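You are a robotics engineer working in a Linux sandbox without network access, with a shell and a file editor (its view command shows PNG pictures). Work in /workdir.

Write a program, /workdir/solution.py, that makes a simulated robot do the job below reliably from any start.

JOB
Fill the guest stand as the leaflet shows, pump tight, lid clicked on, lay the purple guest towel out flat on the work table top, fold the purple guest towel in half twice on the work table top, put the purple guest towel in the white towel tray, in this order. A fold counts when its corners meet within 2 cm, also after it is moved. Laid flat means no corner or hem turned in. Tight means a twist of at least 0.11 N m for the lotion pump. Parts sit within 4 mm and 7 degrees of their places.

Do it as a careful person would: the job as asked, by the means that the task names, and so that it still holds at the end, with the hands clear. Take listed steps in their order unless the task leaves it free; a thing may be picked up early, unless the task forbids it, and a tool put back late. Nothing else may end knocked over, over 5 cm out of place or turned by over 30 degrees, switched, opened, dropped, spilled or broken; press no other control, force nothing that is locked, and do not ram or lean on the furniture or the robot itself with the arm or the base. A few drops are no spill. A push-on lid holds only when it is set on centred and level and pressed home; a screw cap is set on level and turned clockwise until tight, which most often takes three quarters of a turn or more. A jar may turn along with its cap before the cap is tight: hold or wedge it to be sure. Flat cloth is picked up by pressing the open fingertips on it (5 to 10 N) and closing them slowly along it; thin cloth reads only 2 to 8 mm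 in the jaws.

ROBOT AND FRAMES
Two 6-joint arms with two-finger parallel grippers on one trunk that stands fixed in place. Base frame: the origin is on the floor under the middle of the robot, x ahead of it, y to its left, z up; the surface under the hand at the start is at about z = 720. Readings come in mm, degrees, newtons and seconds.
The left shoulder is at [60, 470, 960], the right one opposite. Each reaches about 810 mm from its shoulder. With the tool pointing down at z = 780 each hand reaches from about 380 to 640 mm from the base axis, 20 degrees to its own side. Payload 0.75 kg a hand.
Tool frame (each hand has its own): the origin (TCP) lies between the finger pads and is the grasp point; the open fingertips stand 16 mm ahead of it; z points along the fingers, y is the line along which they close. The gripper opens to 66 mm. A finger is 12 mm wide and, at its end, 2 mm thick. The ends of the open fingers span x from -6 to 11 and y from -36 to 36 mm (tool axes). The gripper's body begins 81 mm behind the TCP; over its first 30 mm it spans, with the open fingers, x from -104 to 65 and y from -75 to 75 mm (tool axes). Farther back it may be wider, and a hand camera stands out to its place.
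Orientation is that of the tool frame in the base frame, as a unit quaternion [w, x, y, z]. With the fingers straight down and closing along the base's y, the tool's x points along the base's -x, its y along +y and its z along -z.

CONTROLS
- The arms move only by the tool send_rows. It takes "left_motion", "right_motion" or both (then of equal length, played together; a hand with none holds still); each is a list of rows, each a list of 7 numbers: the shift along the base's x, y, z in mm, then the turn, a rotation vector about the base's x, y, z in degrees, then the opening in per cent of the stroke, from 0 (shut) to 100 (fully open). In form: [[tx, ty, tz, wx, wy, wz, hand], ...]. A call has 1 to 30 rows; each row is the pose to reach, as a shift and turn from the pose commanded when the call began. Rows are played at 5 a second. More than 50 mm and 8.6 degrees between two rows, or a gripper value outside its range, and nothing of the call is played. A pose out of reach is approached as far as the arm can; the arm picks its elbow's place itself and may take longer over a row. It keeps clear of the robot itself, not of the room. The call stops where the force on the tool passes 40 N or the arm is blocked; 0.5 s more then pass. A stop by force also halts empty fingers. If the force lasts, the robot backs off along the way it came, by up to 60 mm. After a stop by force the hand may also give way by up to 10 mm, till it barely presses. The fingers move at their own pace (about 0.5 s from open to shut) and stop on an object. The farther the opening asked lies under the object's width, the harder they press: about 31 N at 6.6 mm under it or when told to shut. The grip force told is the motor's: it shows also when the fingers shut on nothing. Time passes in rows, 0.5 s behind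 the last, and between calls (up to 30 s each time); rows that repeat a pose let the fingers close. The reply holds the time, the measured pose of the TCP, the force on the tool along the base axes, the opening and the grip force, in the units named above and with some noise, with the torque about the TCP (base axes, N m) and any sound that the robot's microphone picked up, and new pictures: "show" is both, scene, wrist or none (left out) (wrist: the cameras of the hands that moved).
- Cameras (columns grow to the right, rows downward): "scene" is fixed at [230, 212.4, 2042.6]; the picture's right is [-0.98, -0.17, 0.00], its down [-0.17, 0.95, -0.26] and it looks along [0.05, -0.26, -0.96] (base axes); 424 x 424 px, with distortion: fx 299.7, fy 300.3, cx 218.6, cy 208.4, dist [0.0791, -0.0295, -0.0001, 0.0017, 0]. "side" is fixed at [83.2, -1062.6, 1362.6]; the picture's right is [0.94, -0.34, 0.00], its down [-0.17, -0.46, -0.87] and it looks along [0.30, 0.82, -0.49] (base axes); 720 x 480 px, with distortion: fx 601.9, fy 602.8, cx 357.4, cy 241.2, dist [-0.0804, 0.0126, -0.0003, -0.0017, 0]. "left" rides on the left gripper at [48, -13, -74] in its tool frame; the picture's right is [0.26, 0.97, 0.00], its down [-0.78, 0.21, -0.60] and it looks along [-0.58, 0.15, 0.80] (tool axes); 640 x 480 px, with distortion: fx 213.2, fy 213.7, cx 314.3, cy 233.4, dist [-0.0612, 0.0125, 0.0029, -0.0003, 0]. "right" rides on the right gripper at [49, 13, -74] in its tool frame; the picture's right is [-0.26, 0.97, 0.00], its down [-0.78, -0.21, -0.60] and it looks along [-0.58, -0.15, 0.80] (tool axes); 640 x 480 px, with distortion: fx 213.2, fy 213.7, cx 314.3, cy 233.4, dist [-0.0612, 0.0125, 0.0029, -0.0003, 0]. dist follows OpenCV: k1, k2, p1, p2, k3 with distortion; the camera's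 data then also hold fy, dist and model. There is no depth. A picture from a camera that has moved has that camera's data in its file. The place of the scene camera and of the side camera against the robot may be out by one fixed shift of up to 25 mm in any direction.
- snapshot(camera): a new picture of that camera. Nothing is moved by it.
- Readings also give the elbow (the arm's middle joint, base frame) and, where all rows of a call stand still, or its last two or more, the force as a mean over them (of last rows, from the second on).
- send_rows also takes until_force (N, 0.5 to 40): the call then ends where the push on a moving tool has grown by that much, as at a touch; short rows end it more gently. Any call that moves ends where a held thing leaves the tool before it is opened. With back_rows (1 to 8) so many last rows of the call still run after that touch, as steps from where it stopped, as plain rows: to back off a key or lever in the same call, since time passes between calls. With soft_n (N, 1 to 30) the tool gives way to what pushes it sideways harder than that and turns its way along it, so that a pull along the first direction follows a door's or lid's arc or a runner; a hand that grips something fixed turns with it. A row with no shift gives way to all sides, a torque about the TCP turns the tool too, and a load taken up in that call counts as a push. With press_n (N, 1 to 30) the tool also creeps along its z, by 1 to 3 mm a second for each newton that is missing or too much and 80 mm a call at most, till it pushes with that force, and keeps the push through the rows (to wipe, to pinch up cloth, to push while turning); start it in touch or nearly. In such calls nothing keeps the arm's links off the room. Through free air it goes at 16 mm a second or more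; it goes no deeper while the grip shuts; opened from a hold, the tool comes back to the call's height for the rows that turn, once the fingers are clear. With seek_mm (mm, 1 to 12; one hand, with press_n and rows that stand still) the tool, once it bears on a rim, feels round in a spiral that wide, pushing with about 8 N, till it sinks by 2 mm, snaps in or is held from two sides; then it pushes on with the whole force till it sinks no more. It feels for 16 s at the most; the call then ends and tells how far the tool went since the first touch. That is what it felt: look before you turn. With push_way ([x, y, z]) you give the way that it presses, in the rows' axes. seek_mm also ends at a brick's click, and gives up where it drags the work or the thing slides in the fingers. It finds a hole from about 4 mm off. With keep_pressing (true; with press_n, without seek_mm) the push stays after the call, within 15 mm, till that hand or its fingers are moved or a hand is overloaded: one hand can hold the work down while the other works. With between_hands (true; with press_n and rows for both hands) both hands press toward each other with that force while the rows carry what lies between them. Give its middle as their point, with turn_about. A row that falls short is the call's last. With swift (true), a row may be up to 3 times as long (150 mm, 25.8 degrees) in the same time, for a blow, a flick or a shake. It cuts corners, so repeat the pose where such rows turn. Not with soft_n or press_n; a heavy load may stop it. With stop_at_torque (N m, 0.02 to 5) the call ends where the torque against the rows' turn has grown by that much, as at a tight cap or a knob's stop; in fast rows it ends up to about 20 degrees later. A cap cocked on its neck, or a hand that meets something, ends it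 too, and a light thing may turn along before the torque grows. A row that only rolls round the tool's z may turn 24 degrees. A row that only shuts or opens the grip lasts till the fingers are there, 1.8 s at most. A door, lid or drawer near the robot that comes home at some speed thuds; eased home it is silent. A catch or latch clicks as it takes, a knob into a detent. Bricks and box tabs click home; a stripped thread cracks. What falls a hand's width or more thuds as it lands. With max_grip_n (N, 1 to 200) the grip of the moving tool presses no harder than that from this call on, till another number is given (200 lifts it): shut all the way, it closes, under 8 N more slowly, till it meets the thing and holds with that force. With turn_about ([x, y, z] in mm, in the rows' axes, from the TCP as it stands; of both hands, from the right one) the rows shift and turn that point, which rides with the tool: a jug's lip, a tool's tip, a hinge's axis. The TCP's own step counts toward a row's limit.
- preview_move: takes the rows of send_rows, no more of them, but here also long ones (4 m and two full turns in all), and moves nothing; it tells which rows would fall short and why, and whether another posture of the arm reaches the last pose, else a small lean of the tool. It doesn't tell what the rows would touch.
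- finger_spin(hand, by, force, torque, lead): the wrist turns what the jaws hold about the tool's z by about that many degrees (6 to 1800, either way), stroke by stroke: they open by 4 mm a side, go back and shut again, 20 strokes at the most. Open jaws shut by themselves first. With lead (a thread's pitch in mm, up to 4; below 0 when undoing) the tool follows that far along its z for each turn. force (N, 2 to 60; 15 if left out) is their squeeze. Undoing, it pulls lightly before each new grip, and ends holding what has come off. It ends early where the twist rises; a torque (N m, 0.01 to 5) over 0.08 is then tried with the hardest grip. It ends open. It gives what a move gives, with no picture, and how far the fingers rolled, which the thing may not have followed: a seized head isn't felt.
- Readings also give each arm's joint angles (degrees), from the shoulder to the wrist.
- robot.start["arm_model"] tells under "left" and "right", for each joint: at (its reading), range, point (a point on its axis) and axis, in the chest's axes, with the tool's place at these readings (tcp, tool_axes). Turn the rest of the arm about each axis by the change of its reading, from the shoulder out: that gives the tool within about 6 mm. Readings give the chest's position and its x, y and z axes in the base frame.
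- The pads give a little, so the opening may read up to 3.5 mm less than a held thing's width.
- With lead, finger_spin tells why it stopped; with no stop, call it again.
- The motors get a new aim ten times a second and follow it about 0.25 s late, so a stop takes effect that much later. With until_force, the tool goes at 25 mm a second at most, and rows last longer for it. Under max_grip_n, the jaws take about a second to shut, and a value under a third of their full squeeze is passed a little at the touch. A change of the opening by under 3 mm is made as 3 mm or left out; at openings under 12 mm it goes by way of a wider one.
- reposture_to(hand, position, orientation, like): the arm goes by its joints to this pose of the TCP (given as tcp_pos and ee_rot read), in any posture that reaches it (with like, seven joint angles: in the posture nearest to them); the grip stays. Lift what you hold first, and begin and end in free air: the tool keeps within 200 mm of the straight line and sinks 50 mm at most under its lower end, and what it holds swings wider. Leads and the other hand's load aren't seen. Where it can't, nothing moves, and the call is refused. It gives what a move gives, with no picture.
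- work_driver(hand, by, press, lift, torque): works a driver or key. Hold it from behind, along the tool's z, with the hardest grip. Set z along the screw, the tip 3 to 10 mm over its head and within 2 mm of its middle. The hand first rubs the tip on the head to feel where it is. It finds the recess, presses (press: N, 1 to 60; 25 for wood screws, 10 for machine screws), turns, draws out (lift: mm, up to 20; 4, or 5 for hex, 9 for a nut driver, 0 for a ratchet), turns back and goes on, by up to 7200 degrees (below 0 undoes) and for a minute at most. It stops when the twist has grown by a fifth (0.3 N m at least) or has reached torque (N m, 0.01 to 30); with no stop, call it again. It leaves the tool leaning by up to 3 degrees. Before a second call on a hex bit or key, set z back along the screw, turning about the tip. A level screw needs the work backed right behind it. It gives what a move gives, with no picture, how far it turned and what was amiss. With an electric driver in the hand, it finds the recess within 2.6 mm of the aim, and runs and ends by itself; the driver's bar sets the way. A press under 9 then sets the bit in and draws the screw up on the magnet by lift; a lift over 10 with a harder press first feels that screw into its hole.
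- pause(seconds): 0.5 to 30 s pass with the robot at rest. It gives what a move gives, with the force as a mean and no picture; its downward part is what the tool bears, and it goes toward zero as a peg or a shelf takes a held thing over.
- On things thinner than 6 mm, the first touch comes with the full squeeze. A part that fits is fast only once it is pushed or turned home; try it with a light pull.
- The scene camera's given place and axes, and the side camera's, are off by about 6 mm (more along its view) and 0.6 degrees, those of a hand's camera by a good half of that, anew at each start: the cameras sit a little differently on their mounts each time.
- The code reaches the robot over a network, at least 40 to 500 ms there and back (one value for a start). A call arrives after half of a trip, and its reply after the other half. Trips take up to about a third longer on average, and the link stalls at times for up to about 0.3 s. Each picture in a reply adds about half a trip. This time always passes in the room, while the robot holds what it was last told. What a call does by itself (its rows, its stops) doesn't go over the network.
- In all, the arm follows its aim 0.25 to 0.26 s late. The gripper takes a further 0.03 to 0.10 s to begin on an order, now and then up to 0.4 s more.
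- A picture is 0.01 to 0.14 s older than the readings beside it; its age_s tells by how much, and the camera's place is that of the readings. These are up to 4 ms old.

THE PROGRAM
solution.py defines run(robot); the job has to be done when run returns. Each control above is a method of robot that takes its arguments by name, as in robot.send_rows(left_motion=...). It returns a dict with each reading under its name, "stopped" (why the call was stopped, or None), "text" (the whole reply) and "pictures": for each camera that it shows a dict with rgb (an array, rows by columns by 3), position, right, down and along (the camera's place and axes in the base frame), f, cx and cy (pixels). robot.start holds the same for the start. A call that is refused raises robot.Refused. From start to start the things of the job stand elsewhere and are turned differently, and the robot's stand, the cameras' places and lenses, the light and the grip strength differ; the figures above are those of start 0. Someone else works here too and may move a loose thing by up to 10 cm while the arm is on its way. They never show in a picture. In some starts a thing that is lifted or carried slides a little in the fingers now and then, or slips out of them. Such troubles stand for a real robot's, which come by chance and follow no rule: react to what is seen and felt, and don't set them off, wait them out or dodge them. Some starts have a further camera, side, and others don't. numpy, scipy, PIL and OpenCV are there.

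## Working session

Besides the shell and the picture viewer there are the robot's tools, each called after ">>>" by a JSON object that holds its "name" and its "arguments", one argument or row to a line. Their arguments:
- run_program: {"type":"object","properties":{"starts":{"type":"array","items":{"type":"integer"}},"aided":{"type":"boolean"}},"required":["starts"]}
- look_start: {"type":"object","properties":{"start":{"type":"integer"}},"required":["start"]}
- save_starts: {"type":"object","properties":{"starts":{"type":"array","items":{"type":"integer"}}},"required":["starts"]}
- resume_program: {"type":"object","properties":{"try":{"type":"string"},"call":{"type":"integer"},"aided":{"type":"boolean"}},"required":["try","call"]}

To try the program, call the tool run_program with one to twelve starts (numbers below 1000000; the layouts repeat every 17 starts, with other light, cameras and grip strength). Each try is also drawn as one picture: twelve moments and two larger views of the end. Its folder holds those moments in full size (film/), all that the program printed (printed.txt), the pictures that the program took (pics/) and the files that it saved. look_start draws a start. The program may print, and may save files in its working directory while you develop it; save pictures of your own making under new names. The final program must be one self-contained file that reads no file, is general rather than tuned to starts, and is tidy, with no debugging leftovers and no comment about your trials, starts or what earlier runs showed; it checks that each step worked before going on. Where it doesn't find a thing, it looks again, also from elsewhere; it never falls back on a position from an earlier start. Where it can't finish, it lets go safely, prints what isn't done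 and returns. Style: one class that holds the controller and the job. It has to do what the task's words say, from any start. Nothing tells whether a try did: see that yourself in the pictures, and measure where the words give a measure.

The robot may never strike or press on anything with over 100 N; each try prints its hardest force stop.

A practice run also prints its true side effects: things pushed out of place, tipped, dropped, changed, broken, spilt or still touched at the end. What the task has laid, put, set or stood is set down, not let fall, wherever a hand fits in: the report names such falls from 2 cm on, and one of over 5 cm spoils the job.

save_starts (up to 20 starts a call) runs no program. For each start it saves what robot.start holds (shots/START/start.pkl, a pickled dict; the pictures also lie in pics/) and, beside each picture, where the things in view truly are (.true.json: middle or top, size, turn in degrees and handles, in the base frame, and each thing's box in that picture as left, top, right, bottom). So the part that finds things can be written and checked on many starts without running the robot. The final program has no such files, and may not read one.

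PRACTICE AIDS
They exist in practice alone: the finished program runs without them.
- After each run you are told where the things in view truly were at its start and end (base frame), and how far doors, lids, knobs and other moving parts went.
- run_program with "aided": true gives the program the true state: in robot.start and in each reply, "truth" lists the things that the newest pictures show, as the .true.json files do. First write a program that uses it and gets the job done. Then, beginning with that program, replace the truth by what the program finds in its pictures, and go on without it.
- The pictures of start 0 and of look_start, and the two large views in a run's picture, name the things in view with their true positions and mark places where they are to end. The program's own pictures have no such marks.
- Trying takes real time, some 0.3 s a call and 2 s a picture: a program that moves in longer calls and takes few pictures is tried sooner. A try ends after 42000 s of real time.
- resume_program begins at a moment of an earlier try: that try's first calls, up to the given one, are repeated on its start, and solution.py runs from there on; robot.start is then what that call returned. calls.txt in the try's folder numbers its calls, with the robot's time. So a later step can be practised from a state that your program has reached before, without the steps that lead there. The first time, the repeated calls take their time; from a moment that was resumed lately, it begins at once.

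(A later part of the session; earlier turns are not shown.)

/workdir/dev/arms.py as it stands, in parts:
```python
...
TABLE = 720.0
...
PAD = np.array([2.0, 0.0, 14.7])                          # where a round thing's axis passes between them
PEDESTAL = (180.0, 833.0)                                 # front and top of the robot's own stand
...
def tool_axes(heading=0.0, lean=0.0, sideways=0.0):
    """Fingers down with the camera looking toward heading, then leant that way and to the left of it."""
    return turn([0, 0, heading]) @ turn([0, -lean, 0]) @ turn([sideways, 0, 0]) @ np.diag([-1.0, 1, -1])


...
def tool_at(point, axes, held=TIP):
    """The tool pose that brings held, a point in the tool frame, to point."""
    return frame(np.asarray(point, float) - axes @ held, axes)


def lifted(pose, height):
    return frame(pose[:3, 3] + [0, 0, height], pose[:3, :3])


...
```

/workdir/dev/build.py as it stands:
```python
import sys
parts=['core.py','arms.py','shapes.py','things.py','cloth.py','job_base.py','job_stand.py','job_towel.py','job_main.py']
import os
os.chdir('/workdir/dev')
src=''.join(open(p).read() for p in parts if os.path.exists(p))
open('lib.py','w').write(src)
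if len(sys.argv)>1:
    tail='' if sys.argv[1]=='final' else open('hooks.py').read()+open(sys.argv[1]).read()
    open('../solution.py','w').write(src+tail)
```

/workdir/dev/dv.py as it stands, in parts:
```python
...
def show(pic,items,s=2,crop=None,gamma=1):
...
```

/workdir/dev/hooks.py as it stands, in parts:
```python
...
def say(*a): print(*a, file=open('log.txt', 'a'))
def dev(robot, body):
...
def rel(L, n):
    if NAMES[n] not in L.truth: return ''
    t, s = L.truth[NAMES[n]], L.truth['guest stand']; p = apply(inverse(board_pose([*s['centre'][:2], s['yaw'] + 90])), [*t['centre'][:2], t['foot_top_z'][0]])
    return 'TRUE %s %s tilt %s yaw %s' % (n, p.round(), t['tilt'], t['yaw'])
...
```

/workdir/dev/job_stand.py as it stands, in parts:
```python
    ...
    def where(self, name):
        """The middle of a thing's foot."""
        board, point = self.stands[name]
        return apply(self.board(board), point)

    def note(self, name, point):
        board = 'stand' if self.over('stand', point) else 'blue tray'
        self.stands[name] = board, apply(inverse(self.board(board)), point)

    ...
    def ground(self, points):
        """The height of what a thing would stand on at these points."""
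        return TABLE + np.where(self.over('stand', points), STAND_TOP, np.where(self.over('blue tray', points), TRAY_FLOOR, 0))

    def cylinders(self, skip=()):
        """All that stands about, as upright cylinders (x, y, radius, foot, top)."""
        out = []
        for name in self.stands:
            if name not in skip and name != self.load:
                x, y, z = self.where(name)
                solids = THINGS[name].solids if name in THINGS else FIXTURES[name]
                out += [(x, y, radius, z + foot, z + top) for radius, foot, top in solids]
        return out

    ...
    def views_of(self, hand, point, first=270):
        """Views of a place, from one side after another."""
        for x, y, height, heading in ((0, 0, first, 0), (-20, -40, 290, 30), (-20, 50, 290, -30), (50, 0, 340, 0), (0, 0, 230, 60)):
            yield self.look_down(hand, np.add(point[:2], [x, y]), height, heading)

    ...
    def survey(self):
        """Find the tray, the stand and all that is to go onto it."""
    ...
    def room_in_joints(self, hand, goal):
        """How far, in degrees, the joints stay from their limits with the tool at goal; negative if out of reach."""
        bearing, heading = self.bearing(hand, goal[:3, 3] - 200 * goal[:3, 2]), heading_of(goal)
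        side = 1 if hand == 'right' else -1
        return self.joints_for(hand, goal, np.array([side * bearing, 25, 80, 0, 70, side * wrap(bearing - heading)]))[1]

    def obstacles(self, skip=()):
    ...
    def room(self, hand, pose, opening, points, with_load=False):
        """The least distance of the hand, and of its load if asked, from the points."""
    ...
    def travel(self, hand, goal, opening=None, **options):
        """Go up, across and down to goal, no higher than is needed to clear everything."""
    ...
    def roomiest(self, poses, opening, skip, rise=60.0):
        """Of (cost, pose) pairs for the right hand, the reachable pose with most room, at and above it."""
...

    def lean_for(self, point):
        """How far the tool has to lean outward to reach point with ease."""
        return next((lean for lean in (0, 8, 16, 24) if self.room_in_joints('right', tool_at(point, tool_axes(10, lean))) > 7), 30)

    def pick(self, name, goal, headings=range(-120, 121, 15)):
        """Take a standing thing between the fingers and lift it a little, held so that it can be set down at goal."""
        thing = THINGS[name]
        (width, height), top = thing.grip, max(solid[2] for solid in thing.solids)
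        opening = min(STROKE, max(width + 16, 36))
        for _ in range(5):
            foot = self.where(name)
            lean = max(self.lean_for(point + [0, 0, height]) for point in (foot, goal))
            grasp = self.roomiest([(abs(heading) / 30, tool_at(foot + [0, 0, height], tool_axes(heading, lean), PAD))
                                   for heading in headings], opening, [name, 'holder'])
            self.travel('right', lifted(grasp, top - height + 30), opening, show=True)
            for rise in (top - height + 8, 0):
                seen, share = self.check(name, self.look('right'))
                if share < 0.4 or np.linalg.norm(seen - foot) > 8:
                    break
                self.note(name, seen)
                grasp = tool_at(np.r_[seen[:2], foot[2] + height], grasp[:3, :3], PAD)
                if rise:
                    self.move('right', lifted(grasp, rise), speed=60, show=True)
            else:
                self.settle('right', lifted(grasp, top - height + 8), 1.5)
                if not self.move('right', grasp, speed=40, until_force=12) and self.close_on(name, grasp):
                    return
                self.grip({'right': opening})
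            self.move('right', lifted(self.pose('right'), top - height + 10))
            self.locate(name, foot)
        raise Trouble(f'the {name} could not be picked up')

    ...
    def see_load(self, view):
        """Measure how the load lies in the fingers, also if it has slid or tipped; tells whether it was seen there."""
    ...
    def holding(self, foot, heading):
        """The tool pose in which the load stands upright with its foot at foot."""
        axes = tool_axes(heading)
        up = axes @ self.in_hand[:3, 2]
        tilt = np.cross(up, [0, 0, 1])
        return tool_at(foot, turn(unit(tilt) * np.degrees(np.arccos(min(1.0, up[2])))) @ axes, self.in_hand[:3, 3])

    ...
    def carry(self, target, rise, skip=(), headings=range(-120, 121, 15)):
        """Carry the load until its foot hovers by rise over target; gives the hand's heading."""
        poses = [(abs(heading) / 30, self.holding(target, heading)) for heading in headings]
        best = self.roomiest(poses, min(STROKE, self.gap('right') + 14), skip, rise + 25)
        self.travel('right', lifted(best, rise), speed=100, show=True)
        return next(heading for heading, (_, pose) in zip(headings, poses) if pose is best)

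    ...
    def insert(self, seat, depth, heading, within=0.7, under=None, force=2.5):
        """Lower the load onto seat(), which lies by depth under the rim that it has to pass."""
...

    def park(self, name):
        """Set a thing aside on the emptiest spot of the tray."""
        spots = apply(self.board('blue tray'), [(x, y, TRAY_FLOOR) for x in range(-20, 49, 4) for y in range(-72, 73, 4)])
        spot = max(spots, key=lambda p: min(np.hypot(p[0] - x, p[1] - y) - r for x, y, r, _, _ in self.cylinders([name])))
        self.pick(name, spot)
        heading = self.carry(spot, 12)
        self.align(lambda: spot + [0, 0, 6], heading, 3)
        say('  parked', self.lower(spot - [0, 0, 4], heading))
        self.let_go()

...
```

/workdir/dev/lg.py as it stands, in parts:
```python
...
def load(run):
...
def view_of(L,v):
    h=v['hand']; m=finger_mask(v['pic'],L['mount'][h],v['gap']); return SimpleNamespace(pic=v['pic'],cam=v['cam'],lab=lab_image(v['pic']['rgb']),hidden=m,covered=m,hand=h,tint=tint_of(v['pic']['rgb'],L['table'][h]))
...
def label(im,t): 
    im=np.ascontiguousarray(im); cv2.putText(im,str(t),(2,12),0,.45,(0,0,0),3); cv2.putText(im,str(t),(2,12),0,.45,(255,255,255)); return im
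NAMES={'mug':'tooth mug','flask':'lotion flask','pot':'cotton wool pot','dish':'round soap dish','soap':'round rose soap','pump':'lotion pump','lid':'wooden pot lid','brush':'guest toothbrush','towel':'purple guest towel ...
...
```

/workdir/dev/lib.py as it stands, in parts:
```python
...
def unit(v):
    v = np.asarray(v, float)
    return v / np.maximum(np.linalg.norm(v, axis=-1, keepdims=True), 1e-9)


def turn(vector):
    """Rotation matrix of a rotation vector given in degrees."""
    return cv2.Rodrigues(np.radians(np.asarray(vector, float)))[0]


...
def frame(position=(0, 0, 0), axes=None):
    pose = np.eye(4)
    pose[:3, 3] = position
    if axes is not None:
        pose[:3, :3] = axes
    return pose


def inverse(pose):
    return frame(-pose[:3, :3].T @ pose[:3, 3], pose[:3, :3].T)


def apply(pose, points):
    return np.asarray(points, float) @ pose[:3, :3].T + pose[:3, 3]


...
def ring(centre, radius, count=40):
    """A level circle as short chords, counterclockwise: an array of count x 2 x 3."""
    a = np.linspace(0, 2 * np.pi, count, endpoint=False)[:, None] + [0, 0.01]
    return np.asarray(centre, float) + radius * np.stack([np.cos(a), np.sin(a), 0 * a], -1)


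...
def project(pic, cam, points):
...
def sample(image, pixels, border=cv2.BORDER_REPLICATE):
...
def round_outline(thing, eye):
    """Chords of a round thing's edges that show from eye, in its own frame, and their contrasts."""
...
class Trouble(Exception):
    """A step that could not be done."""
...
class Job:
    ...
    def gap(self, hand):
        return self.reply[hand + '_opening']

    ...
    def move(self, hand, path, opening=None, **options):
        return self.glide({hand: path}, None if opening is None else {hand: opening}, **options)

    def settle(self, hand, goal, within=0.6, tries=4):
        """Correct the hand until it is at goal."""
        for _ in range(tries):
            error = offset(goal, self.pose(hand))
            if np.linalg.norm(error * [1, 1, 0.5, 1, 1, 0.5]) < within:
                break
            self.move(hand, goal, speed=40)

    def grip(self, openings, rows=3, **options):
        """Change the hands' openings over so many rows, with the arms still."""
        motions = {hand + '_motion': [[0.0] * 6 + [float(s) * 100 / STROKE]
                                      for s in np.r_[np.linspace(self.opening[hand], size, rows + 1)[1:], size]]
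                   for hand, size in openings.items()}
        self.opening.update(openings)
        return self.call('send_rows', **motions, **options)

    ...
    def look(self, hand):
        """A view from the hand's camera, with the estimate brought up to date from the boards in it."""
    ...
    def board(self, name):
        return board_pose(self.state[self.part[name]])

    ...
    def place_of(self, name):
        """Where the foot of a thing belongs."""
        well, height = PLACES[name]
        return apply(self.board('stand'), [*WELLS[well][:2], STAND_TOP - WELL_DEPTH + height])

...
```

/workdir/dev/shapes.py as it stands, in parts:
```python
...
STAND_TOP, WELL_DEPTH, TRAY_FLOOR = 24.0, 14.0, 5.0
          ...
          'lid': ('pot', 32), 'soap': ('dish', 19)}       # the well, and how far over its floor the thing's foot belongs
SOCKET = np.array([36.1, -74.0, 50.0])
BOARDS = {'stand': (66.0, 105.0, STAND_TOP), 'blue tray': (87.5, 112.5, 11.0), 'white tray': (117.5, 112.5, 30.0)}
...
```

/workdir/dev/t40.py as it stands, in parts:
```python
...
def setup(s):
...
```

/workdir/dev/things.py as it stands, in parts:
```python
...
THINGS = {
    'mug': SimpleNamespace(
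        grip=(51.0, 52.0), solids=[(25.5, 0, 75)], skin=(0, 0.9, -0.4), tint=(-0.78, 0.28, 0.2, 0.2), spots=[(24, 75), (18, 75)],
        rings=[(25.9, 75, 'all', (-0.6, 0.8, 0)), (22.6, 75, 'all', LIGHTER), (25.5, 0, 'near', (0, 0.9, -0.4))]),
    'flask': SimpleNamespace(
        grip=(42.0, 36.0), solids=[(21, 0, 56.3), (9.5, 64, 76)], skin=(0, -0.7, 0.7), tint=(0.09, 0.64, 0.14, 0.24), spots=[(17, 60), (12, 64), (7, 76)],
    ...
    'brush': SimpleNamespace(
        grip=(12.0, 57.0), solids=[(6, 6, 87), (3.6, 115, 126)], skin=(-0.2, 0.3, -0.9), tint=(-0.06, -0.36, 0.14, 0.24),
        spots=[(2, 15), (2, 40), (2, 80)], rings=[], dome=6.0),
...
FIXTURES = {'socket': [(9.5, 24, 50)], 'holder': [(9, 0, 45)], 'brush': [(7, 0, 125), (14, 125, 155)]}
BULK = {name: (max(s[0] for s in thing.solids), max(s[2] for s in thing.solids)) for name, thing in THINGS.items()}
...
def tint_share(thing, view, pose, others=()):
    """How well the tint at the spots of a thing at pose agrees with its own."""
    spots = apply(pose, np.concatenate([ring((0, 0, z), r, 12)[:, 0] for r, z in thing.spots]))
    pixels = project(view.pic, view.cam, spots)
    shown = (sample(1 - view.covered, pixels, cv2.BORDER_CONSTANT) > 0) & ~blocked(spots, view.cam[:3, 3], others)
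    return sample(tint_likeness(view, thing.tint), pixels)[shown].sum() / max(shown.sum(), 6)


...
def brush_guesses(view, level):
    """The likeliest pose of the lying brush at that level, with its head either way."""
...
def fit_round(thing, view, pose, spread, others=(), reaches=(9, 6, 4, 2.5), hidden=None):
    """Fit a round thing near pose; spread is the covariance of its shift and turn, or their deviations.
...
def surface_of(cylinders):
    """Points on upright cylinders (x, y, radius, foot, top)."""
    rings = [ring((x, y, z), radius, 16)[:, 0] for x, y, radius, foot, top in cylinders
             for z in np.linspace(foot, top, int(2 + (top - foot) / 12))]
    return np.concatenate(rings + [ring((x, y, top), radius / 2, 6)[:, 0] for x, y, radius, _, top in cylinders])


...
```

```bash
cd /workdir/dev; python3 - <<'E'
s=open('job_stand.py').read()
s=s.replace("solids = THINGS[name].solids if name in THINGS else FIXTURES[name]","solids = FIXTURES.get(name) or THINGS[name].solids")
a=s.index("    def park(self"); b=s.index("        self.pick(name, spot)")
s=s[:a]+'''    def park(self, name, grasp=None):
        """Set a thing aside on the emptiest spot of the tray, out of the way of the hand at grasp."""
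        radius, top = BULK[name]

        def room_at(p):
            gaps = [np.hypot(p[0] - x, p[1] - y) - r - radius for x, y, r, _, _ in self.cylinders([name])]
            if grasp is not None:
                gaps.append(self.room('right', grasp, 22, surface_of([(p[0], p[1], radius, p[2], p[2] + top)])))
            return min(gaps)

        spot = max(apply(self.board('blue tray'), [(x, y, TRAY_FLOOR) for x in range(-20, 53, 4) for y in range(-72, 73, 4)]), key=room_at)
'''+s[b:]
s+='''
    # ------------------------------------------------------------ the toothbrush

    def find_brush(self):
        """The pose of the lying brush, and its covariance."""
        for view in self.views_of('right', self.board('blue tray')[:3, 3], 220):
            fits = [fit_round(THINGS['brush'], view, guess, [4, 4, 5, 1.5, 1.5, 4], self.cylinders())
                    for guess in brush_guesses(view, TABLE + 18)]
            pose, cov, share = max(fits, key=lambda fit: fit[2])
            say('  brush', share, pose[:3, 3], pose[:3, 2] * 57.3)
            if share > 0.6 and tint_share(THINGS['brush'], view, pose, self.cylinders()) > 0.25:
                return pose, cov
        raise Trouble('the toothbrush was not found')

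    def brush_grasp(self, lying, skip=()):
        """A slanting grip on the handle, rolled about it as far as the hand needs for room."""
        left = unit(np.cross([0, 0, 1], lying[:3, 2]))
        axes = np.c_[lying[:3, 2], left, np.cross(lying[:3, 2], left)]
        point = apply(lying, [0, 0, THINGS['brush'].grip[1]])
        depth = 7.0 if point[2] > self.ground(point) + 10 else 10.0
        return self.roomiest([(abs(roll) / 5, tool_at(point, axes @ turn([roll, 0, 0]) @ tool_axes(0, -20), [3, 0, depth]))
                              for roll in range(-35, 36, 5)], 22, skip)

    def pick_brush(self):
        for _ in range(5):
            lying, cov = self.find_brush()
            grasp = self.brush_grasp(lying, ['pot'])
            if self.room('right', grasp, 22, surface_of(self.cylinders(set(self.stands) - {'pot'}))) < 4:
                self.park('pot', grasp)
                continue
            in_hand = inverse(grasp) @ lying
            self.travel('right', lifted(grasp @ frame([0, 0, -22]), 30), 30, show=True)
            for back in (22, 0):
                seen, cov, share = fit_round(THINGS['brush'], self.look('right'), lying, cov + np.diag([1, 1, 0.6, 0.3, 0.3, 0.5]) ** 2, self.cylinders())
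                say('  brush', share, seen[:3, 3], seen[:3, 2] * 57.3)
                if share < 0.45:
                    break
                swing = np.degrees(np.cross(lying[:3, 2], seen[:3, 2]))
                lying = frame(seen[:3, 3], turn(swing) @ lying[:3, :3])
                grasp = lying @ inverse(in_hand)
                if back:
                    self.move('right', grasp @ frame([0, 0, -back]), 22, speed=60, show=True)
            else:
                self.settle('right', grasp @ frame([0, 0, -22]), 1.5)
                self.move('right', grasp, speed=30)
                self.settle('right', grasp, 1.2, 2)
                self.grip({'right': 0}, 5)
                say('  closed', self.gap('right'), (inverse(self.pose('right')) @ lying)[:3, 3], in_hand[:3, 3])
                if abs(self.gap('right') - 10.5) < 3:
                    in_hand[[0, 2], 3] = (inverse(self.pose('right')) @ lying)[[0, 2], 3]
                    self.load, self.in_hand = 'brush', in_hand
                    return self.move('right', lifted(self.pose('right'), 30), speed=50, show=True)
                self.grip({'right': 22})
            self.move('right', [self.pose('right') @ frame([0, 0, -22]), lifted(self.pose('right') @ frame([0, 0, -22]), 30)])
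        raise Trouble('the toothbrush could not be picked up')

    def stand_brush(self):
        """Turn the brush upright and lower it into its socket."""
        self.pick_brush()
        self.see_load(self.look('right'))

        def seat():
            return self.where('socket') + [0, 0, SOCKET[2] - SOCKET_DEPTH]

        self.travel('right', tool_at(seat() + [-15, -25, 130], tool_axes(60, 10)), speed=100, show=True)
        self.see_load(self.look('right'))
        self.travel('right', self.holding(seat() + [-25, -45, SOCKET_DEPTH + 25], 60), speed=100, show=True)
        self.see_load(self.look('right'))
        heading = self.carry(seat(), SOCKET_DEPTH + 12, ['socket'], (45, 60, 75))
        self.insert(seat, SOCKET_DEPTH, heading, force=1)
        self.empty.discard('socket')
        self.move('right', self.pose('right'))
        self.load = None
        self.note('brush', seat())
        self.grip({'right': 26}, 4)
        self.move('right', self.pose('right') @ frame([0, 0, -45]), speed=60, show=True)
        self.look('right')
        self.move('right', lifted(self.pose('right'), 60))
'''
open('job_stand.py','w').write(s)
s=open('things.py').read()
s=s.replace("grip=(12.0, 57.0)","grip=(12.0, 55.0)")
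open('things.py','w').write(s)
s=open('shapes.py').read()
s=s.replace("SOCKET = np.array([36.1, -74.0, 50.0])","SOCKET, SOCKET_DEPTH = np.array([36.1, -74.0, 50.0]), 38.0")
open('shapes.py','w').write(s)
E
cat > e3.py <<'E'
def body(J, L):
    J.survey()
    for f, a, n in ((J.seat, ['mug'], 'mug'), (J.seat, ['flask'], 'flask'), (J.set_pump, [], 'pump'), (J.stand_brush, [], 'brush')):
        say('==', n, len(L.log)); f(*a); say(rel(L, n))
    for hd, up in ((60, 40), (0, 40), (-30, 15)):
        J.travel('right', tool_at(J.where('brush') + [0, 0, 155 + up], tool_axes(hd), PAD), 40, show=True); J.look('right'); say(L.truth[NAMES['brush']])
def run(robot): dev(robot, body)
E
python3 build.py e3.py; cat > t41.py <<'E'
from t40 import *
for s in (4,10):
    J,B=setup(s); J.note('lid',apply(J.board('stand'),[-32,-52,24])); g=J.brush_grasp(B,['pot']); J.in_hand=inverse(g)@B; J.load='brush'
    seat=J.where('socket')+[0,0,12]
    for p in (tool_at(seat + [-15, -25, 130], tool_axes(60, 10)), J.holding(seat+[-25,-45,63],60), *[J.holding(seat,h) for h in (45,60,75)]):
        print(s,round(J.room('right',p,26,J.obstacles(['socket']))),round(J.room_in_joints('right',p)),end=' | ')
    J.load=None; J.note('brush',seat); print()
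    for n,z in (('lid',24+13.5),('pot',10+21),('lid',42+13.5)):
        print(n,[(h,round(min(J.room('right',lifted(tool_at(apply(J.board('stand'),[-32,-52,z]),tool_axes(h),PAD),u),36 if n=='lid' else 60,J.obstacles(['lid','pot'])) for u in (0,15,30)))) for h in range(-150,151,15)])
E
python3 t41.py
```

```text
4 80 52 | 4 88 29 | 4 10 12 | 4 24 21 | 4 28 21 | 
lid [(-150, 2), (-135, -11), (-120, -16), (-105, -16), (-90, -16), (-75, -9), (-60, 0), (-45, -6), (-30, -24), (-15, -24), (0, -17), (15, 0), (30, 0), (45, -14), (60, -16), (75, -16), (90, -16), (105, -5), (120, 4), (135, 7), (150, 0)]
pot [(-150, 2), (-135, -11), (-120, -16), (-105, -16), (-90, -16), (-75, -9), (-60, -5), (-45, -6), (-30, -24), (-15, -24), (0, -17), (15, 0), (30, 0), (45, -14), (60, -16), (75, -16), (90, -16), (105, -6), (120, -5), (135, -5), (150, -5)]
lid [(-150, 4), (-135, -11), (-120, -15), (-105, -15), (-90, -15), (-75, -9), (-60, 5), (-45, -6), (-30, -18), (-15, -18), (0, -17), (15, 0), (30, 0), (45, -14), (60, -15), (75, -15), (90, -15), (105, -5), (120, 8), (135, 9), (150, 0)]
10 79 27 | 10 87 22 | 10 7 19 | 10 24 12 | 10 27 4 | 
lid [(-150, 4), (-135, -8), (-120, -16), (-105, -16), (-90, -16), (-75, -12), (-60, 2), (-45, -3), (-30, -20), (-15, -23), (0, -21), (15, -3), (30, 0), (45, -12), (60, -16), (75, -16), (90, -16), (105, -8), (120, 3), (135, 7), (150, 1)]
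pot [(-150, 4), (-135, -8), (-120, -16), (-105, -16), (-90, -16), (-75, -12), (-60, -5), (-45, -5), (-30, -20), (-15, -23), (0, -21), (15, -3), (30, 0), (45, -12), (60, -16), (75, -16), (90, -16), (105, -8), (120, -5), (135, -5), (150, -3)]
lid [(-150, 7), (-135, -8), (-120, -15), (-105, -15), (-90, -15), (-75, -12), (-60, 3), (-45, -3), (-30, -18), (-15, -18), (0, -18), (15, -3), (30, 3), (45, -12), (60, -15), (75, -15), (90, -15), (105, -8), (120, 7), (135, 9), (150, 1)]
```

```bash
cd /workdir/dev; cat > t41.py <<'E'
from t40 import *
for s in (4,):
    J,B=setup(s); seat=J.where('socket')+[0,0,12]; J.note('brush',seat); J.note('dish',J.place_of('dish'))
    for n,z in (('lid',24+13.5),('pot',10+21),('lid',42+13.5)):
      for lean in (8,16,24,32):
        print(n,lean,[(h,round(min(J.room('right',lifted(tool_at(apply(J.board('stand'),[-32,-52,z]),tool_axes(h,lean),PAD),u),36 if n=='lid' else 60,J.obstacles(['lid','pot'])) for u in (0,15,30)))) for h in range(-75,61,15)])
E
python3 t41.py
```

```text
lid 8 [(-75, 2), (-60, 7), (-45, -6), (-30, -24), (-15, -24), (0, -17), (15, 0), (30, 12), (45, -2), (60, -14)]
lid 16 [(-75, 1), (-60, 7), (-45, -6), (-30, -15), (-15, -15), (0, -13), (15, 0), (30, 11), (45, 12), (60, -4)]
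lid 24 [(-75, 1), (-60, 7), (-45, -2), (-30, -2), (-15, -1), (0, -3), (15, 0), (30, 10), (45, 11), (60, 8)]
lid 32 [(-75, -1), (-60, 7), (-45, 9), (-30, 8), (-15, 9), (0, 12), (15, 9), (30, 8), (45, 10), (60, 9)]
pot 8 [(-75, -7), (-60, -5), (-45, -6), (-30, -23), (-15, -23), (0, -17), (15, 0), (30, 5), (45, -2), (60, -15)]
pot 16 [(-75, -8), (-60, -5), (-45, -6), (-30, -15), (-15, -15), (0, -13), (15, 0), (30, 3), (45, 8), (60, -4)]
pot 24 [(-75, -10), (-60, -5), (-45, -3), (-30, -1), (-15, 0), (0, -3), (15, 1), (30, 2), (45, 8), (60, 2)]
pot 32 [(-75, -11), (-60, -5), (-45, -3), (-30, 1), (-15, 3), (0, 5), (15, 3), (30, 1), (45, 8), (60, 2)]
lid 8 [(-75, 4), (-60, 7), (-45, -6), (-30, -9), (-15, -9), (0, -9), (15, 0), (30, 14), (45, -1), (60, -15)]
lid 16 [(-75, 1), (-60, 7), (-45, 1), (-30, 2), (-15, 2), (0, 1), (15, 2), (30, 14), (45, 12), (60, -4)]
lid 24 [(-75, 1), (-60, 7), (-45, 11), (-30, 15), (-15, 15), (0, 14), (15, 13), (30, 18), (45, 19), (60, 8)]
lid 32 [(-75, 1), (-60, 7), (-45, 13), (-30, 18), (-15, 23), (0, 27), (15, 26), (30, 26), (45, 23), (60, 16)]
```

```bash
cd /workdir/dev; python3 - <<'E'
s=open('job_stand.py').read()
a=s.index("    def lean_for(self"); b=s.index("    def pick(self")
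s=s[:a]+'''    def lean_for(self, point):
        """How far the tool has to lean outward to reach point with ease, and to keep off the standing brush."""
        tall = self.obstacles()
        tall = tall[(tall[:, 2] > TABLE + 120) & (tall[:, 0] > PEDESTAL[0])]
        for lean in (0, 8, 16, 24):
            poses = [tool_at(point, tool_axes(heading, lean), PAD) for heading in range(10, 51, 10)]
            if self.room_in_joints('right', poses[0]) > 7 and max(self.room('right', pose, 40, tall) for pose in poses) > 13:
                return lean
        return 30

'''+s[b:]
s=s.replace("headings=range(-120, 121, 15)","headings=range(-120, 121, 10)")
open('job_stand.py','w').write(s)
E
python3 build.py e3.py; cat > t41.py <<'E'
from t40 import *
for s in (4,10,0):
    J,B=setup(s); seat=J.where('socket')+[0,0,12]; J.note('brush',seat)
    print([J.lean_for(apply(J.board('stand'),p)) for p in ([-32,-52,37.5],[-32,-52,31],[-32,-52,55.5],[-34,42,25],[-34,42,39])])
E
python3 t41.py
```

```text
[8, 8, 8, 0, 0]
[16, 16, 16, 0, 0]
[8, 8, 8, 0, 0]
```

>>> {"name": "run_program", "arguments": {
  "starts": [4,10],
  "aided": true
}}

```text
start 4: the program ran to its end; ended at 145 s after 67 calls; force stops 0; side effects: none; picture: runs/019_start4/film.png
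truly, at the start (base frame, mm): guest stand middle [460.0, -390.0, 745.0], turned -90.0 degrees; round soap dish middle [309.0, -333.0, 739.0], turned -85.0 degrees; round rose soap middle [244.0, -338.0, 736.0], turned -85.0 degrees; tooth mug middle [316.0, -406.0, 763.0], turned -85.0 degrees; guest toothbrush middle [217.0, -432.0, 736.0], turned 5.0 degrees; lotion flask middle [250.0, -395.0, 763.0], turned -85.0 degrees; cotton wool pot middle [260.0, -455.0, 745.0], turned -85.0 degrees; lotion pump middle [314.0, -488.0, 759.0], turned -85.0 degrees; wooden pot lid middle [428.0, -442.0, 756.0], turned -90.0 degrees; purple guest towel middle [376.0, -70.0, 739.0], its own corners [[294.0, 19.0, 724.0], [369.0, -93.0, 723.0], [294.0, -180.0, 723.0], [506.0, -42.0, 723.0]], 30% lying open; work table top top [550.0, -38.0, 720.0], turned -90.0 degrees; guest towel tray top [352.0, 260.0, 725.0], turned -85.0 degrees; toiletries tray middle [268.0, -412.0, 745.0], turned -85.0 degrees; white towel tray middle [352.0, 260.0, 735.0], turned -85.0 degrees
truly, at the end (base frame, mm): guest stand middle [461.0, -390.0, 745.0], turned -90.0 degrees; round soap dish middle [309.0, -333.0, 739.0], turned -85.0 degrees; round rose soap middle [244.0, -339.0, 736.0], turned -85.0 degrees; tooth mug middle [488.0, -393.0, 768.0], turned -85.0 degrees; guest toothbrush middle [217.0, -432.0, 736.0], turned 5.0 degrees; lotion flask middle [490.0, -321.0, 768.0], turned -64.0 degrees; cotton wool pot middle [260.0, -456.0, 745.0], turned -85.0 degrees; lotion pump middle [495.0, -318.0, 800.0], turned 126.0 degrees; wooden pot lid middle [428.0, -442.0, 756.0], turned -90.0 degrees; purple guest towel middle [376.0, -70.0, 739.0], its own corners [[294.0, 19.0, 724.0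], [369.0, -93.0, 723.0], [294.0, -180.0, 723.0], [506.0, -42.0, 723.0]], 30% lying open; work table top top [550.0, -38.0, 720.0], turned -90.0 degrees; guest towel tray top [352.0, 260.0, 725.0], turned -85.0 degrees; toiletries tray middle [268.0, -412.0, 745.0], turned -85.0 degrees; white towel tray middle [352.0, 260.0, 735.0], turned -85.0 degrees
CRASH Trouble('the toothbrush was not found')

start 10: the program ran to its end; ended at 280 s after 145 calls; force stops 0; side effects: none; picture: runs/019_start10/film.png
truly, at the start (base frame, mm): guest stand middle [589.0, -392.0, 745.0], turned -87.0 degrees; round soap dish middle [425.0, -315.0, 739.0], turned -90.0 degrees; round rose soap middle [360.0, -315.0, 736.0], turned -90.0 degrees; tooth mug middle [426.0, -388.0, 763.0], turned -90.0 degrees; guest toothbrush middle [325.0, -406.0, 736.0], turned 0.0 degrees; lotion flask middle [361.0, -372.0, 763.0], turned -90.0 degrees; cotton wool pot middle [366.0, -433.0, 745.0], turned -90.0 degrees; lotion pump middle [418.0, -470.0, 759.0], turned -90.0 degrees; wooden pot lid middle [559.0, -445.0, 756.0], turned -87.0 degrees; purple guest towel middle [476.0, -70.0, 739.0], its own corners [[394.0, 19.0, 724.0], [469.0, -93.0, 723.0], [394.0, -180.0, 723.0], [606.0, -42.0, 723.0]], 30% lying open; work table top top [650.0, -38.0, 720.0], turned -90.0 degrees; guest towel tray top [466.0, 252.0, 725.0], turned -73.0 degrees; toiletries tray middle [378.0, -390.0, 745.0], turned -90.0 degrees; white towel tray middle [466.0, 252.0, 735.0], turned -73.0 degrees
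truly, at the end (base frame, mm): guest stand middle [590.0, -391.0, 745.0], turned -86.0 degrees; round soap dish middle [425.0, -315.0, 739.0], turned -90.0 degrees; round rose soap middle [360.0, -315.0, 736.0], turned -90.0 degrees; tooth mug middle [617.0, -393.0, 768.0], turned -89.0 degrees; guest toothbrush middle [631.0, -458.0, 808.0], turned 84.0 degrees; lotion flask middle [615.0, -318.0, 768.0], turned -47.0 degrees; cotton wool pot middle [431.0, -403.0, 745.0], turned -50.0 degrees; lotion pump middle [619.0, -315.0, 799.0], turned 130.0 degrees; wooden pot lid middle [562.0, -444.0, 756.0], turned -86.0 degrees; purple guest towel middle [476.0, -70.0, 739.0], its own corners [[394.0, 19.0, 724.0], [469.0, -93.0, 723.0], [394.0, -180.0, 723.0], [606.0, -42.0, 723.0]], 30% lying open; work table top top [650.0, -38.0, 720.0], turned -90.0 degrees; guest towel tray top [466.0, 252.0, 725.0], turned -73.0 degrees; toiletries tray middle [378.0, -390.0, 745.0], turned -90.0 degrees; guest stand leaflet middle [929.0, -254.0, 853.0], turned -91.0 degrees; wet flannel middle [797.0, -780.0, 775.0], its own corners [[923.0, -762.0, 763.0], [836.0, -758.0, 763.0], [650.0, -811.0, 763.0], [843.0, -874.0, 763.0]], 49% lying open; damp guest towel middle [502.0, -822.0, 775.0], its own corners [[593.0, -791.0, 763.0], [494.0, -736.0, 763.0], [344.0, -914.0, 763.0], [599.0, -928.0, 764.0]], 49% lying open
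```

```bash
cd /workdir/dev; for r in 019_start4 019_start10; do sed -n '/== brush/,$p' ../runs/$r/log.txt | cut -c1-200 | head -40; done; cat > t42.py <<'E'
from lg import *
import sys
def grid(ims,n,path='../v/b.png'):
    ims=list(ims)+[ims[0]*0]*(-len(ims)%n); Image.fromarray(np.vstack([np.hstack(ims[k:k+n]) for k in range(0,len(ims),n)])).save(path)
if __name__=='__main__':
    L=load('019_start4'); ims=[label(v['pic']['rgb'],v['call']) for v in L['views'][-5:-3]]
    L=load('019_start10'); V=[v for v in L['views'] if v['load']=='brush']; print(len(V))
    ims+=[label(v['pic']['rgb'],v['call']) for v in V[:4]+V[-1:]+L['views'][-4:-2]]
    grid([cv2.resize(i,None,fx=.8,fy=.8,interpolation=cv2.INTER_AREA) for i in ims],3)
E
python3 t42.py
```

```text
== brush 62
  brush 0.9733333333333334 [ 208.7 -351.7  741.8] [  5.2 -57.1   0.4]
  brush 1.0 [ 208.1 -351.5  738.8] [  5.2 -57.1   0.2]
  brush 0.8181818181818182 [ 208.  -343.1  740.1] [  5.  -57.1   0.2]
  brush 0.8051948051948052 [ 207.8 -345.6  739.5] [  5.5 -57.    0.2]
  brush 0.9722222222222222 [ 209.2 -354.9  741.1] [  6.  -57.    0.5]
Traceback (most recent call last):
  File "solution.py", line 1420, in dev
    try: body(J, L)
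         ~~~~^^^^^^
  File "solution.py", line 1435, in body
    say('==', n, len(L.log)); f(*a); say(rel(L, n))
                              ~^^^^
  File "solution.py", line 1375, in stand_brush
    self.pick_brush()
    ~~~~~~~~~~~~~~~^^
  File "solution.py", line 1342, in pick_brush
    lying, cov = self.find_brush()
                 ~~~~~~~~~~~~~~~^^
  File "solution.py", line 1329, in find_brush
    raise Trouble('the toothbrush was not found')
<run_path>.Trouble: the toothbrush was not found

== brush 67
  brush 1.0 [ 322.7 -328.9  743.6] [ -1.7 -57.3   0.3]
    load 1 0.7 [ 2.4 -0.2 34.5] [-0.3 -0.3]
    load 1 0.72 [ 2.4 -0.2 34.5] [-0.2 -0.1]
  aligned 1 [ 0.7 -0.6  1.1]
  parked 3.8460625047382564
  brush 0.987012987012987 [ 322.7 -329.   744. ] [ -1.7 -57.3   0.3]
  brush 1.0 [ 322.  -329.4  744.2] [ -1.7 -57.3   0.4]
  brush 0.958904109589041 [ 322.  -329.6  744.2] [ -1.6 -57.3   0.3]
  closed 10.2 [53.9 -1.2 26.8] [54.7  0.  25.8]
    load 1 0.98 [54.4  0.6 27.4] [70.6 68.7]
    load 1 0.85 [54.2  0.6 28.4] [-32.3  55.1]
    load 23 0.51 [55.1  1.1 22.7] [-4.1  6.9]
    load 23 0.45 [54.9  1.1 23.3] [ 0.3 -0.6]
    load 23 0.47 [55.8  1.2 23.2] [0.2 0.4]
  aligned 1 [-0.3  0.1 -1.1]
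  lowered 8.621819836287273 [ 2.6  1.6 38.6] [1.0, -1.4, 4.5]
    load 23 0.51 [51.8  1.2 23. ] [ 0.2 -0.9]
    load 23 0.54 [48.   1.2 22.2] [ 0.2 -0.1]
    load 23 0.59 [44.3  1.1 21. ] [-0.3  0.1]
    load 1 0.67 [44.2  1.1 21.3] [ 0.6 -0.7]
    load 1 0.65 [44.3  1.  21.4] [ 0.5 -0.4]
    load 5 0.61 [44.2  1.1 21.7] [ 0.6 -0.8]
  aligned 5 [2.7 1.3 8. ]
  lowered 18.877258325092384 [ 7.3  4.5 48.9] [-5.2, 3.0, 15.2]
    load 23 0.59 [45.   1.  16.6] [-5.3  5.6]
    load 23 0.56 [49.8  1.  22.2] [ 3.2 -6.3]
    load 23 0.52 [55.4  1.  17.7] [-4.7  5.4]
    load 23 0.58 [51.2  0.8 17.5] [-0.2  0.2]
    load 23 0.62 [47.3  0.9 17.7] [ 0.5 -1. ]
    load 23 0.55 [47.3  0.9 18.2] [ 0.5 -0.9]
  aligned 5 [ 0.4 -3.3  4. ]
  lowered 14.40489107417875 [ 5.2  3.6 44.4] [2.1, -2.4, 13.1]
    load 23 0.57 [48.2  0.9  7.7] [-7.9 12.9]
    load 23 0.47 [49.2  0.6 13.9] [ 4.5 -5.7]
    load 23 0.56 [49.2  0.8 14.4] [0.4 0.4]
    load 5 0.62 [45.2  0.8 13.8] [-0.2  1. ]
    load 23 0.59 [45.5  0.7 13.6] [-0.3  0.9]
    load 5 0.66 [48.9  0.6 13.9] [ 0.1 -0.3]
  aligned 5 [ 0.6 -0.6 -1. ]
36
```

View /workdir/v/b.png

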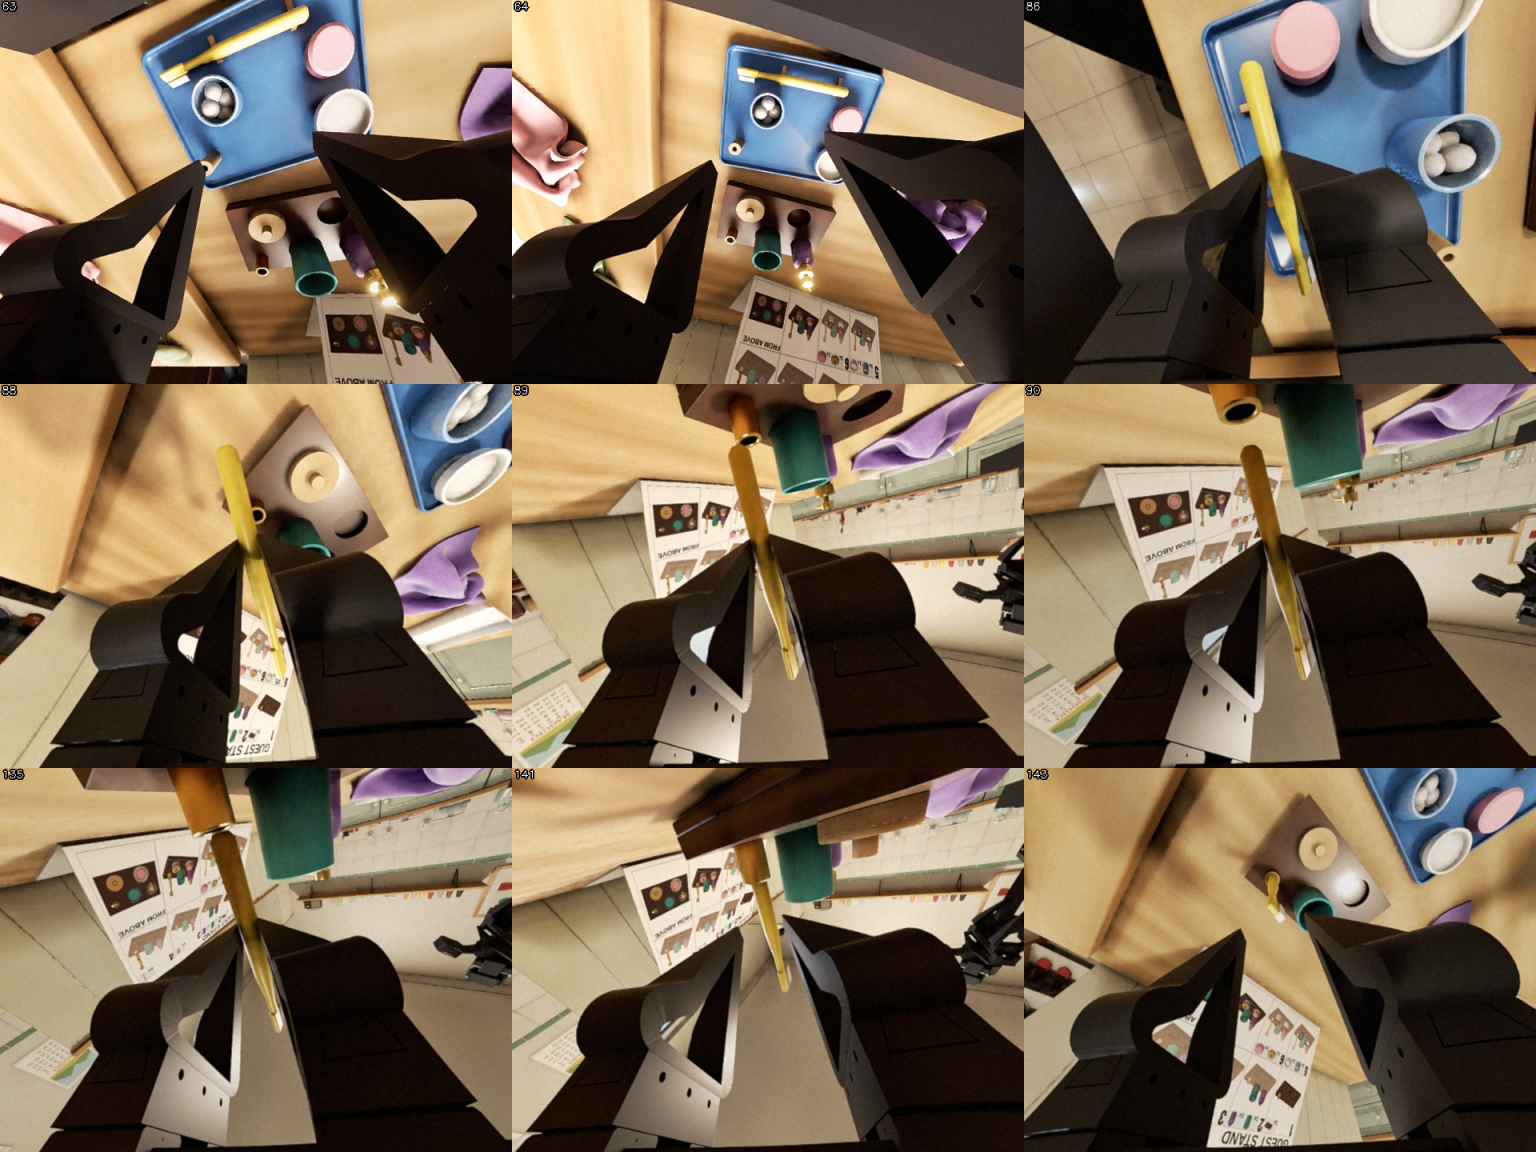

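```bash
cd /workdir/dev; cat > t43.py <<'E'
from t42 import *
L=load('019_start10'); V=[v for v in L['views'] if v['load']=='brush']
T=THINGS['brush']; T.skin=(0,0,0); ih=V[0]['in_hand']; ims=[]
for v in V[:6]+V[-2:]:
    w=view_of(L,v); tool=v['pose']; pose=tool@ih
    p,c,sh=fit_round(T,w,pose,[1,1,1,1,1,1]); print(v['call'],round(sh,2),(inverse(tool)@p)[:3,3],(inverse(tool)@p)[:3,2]*57.3)
    ch,_=round_outline(T,apply(inverse(pose),w.cam[:3,3])); px=project(w.pic,w.cam,apply(pose,ch[:,0])); hid=sample(w.hidden,px)>0
    tip=project(w.pic,w.cam,apply(pose,[[0,0,155],[0,0,128]]))
    so=project(w.pic,w.cam,apply(v['boards']['stand'],ring(SOCKET,9.5,16)[:,0]))
    ims.append(label(show(w.pic,[(px[~hid],(0,255,0)),(px[hid],(255,0,0)),(tip,(0,0,255)),(so,(255,0,255))],2,(255,0,375,390),.7),v['call']))
grid(ims,8)
E
python3 t43.py
```

```text
86 0.98 [54.4   0.63 27.07] [-53.87   0.05 -19.52]
88 0.96 [54.25  0.69 27.11] [-53.86   0.04 -19.56]
89 0.96 [54.38  0.71 27.26] [-53.9   -0.23 -19.45]
90 0.83 [54.23  0.56 26.98] [-53.89  -0.15 -19.47]
91 0.87 [54.15  0.63 27.1 ] [-53.89  -0.21 -19.46]
93 0.91 [54.77  1.05 27.06] [-53.86  -0.51 -19.56]
134 0.6 [54.15 -0.68 26.72] [-53.87   0.55 -19.51]
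135 0.6 [53.67 -0.5  26.88] [-53.88   0.28 -19.48]
```

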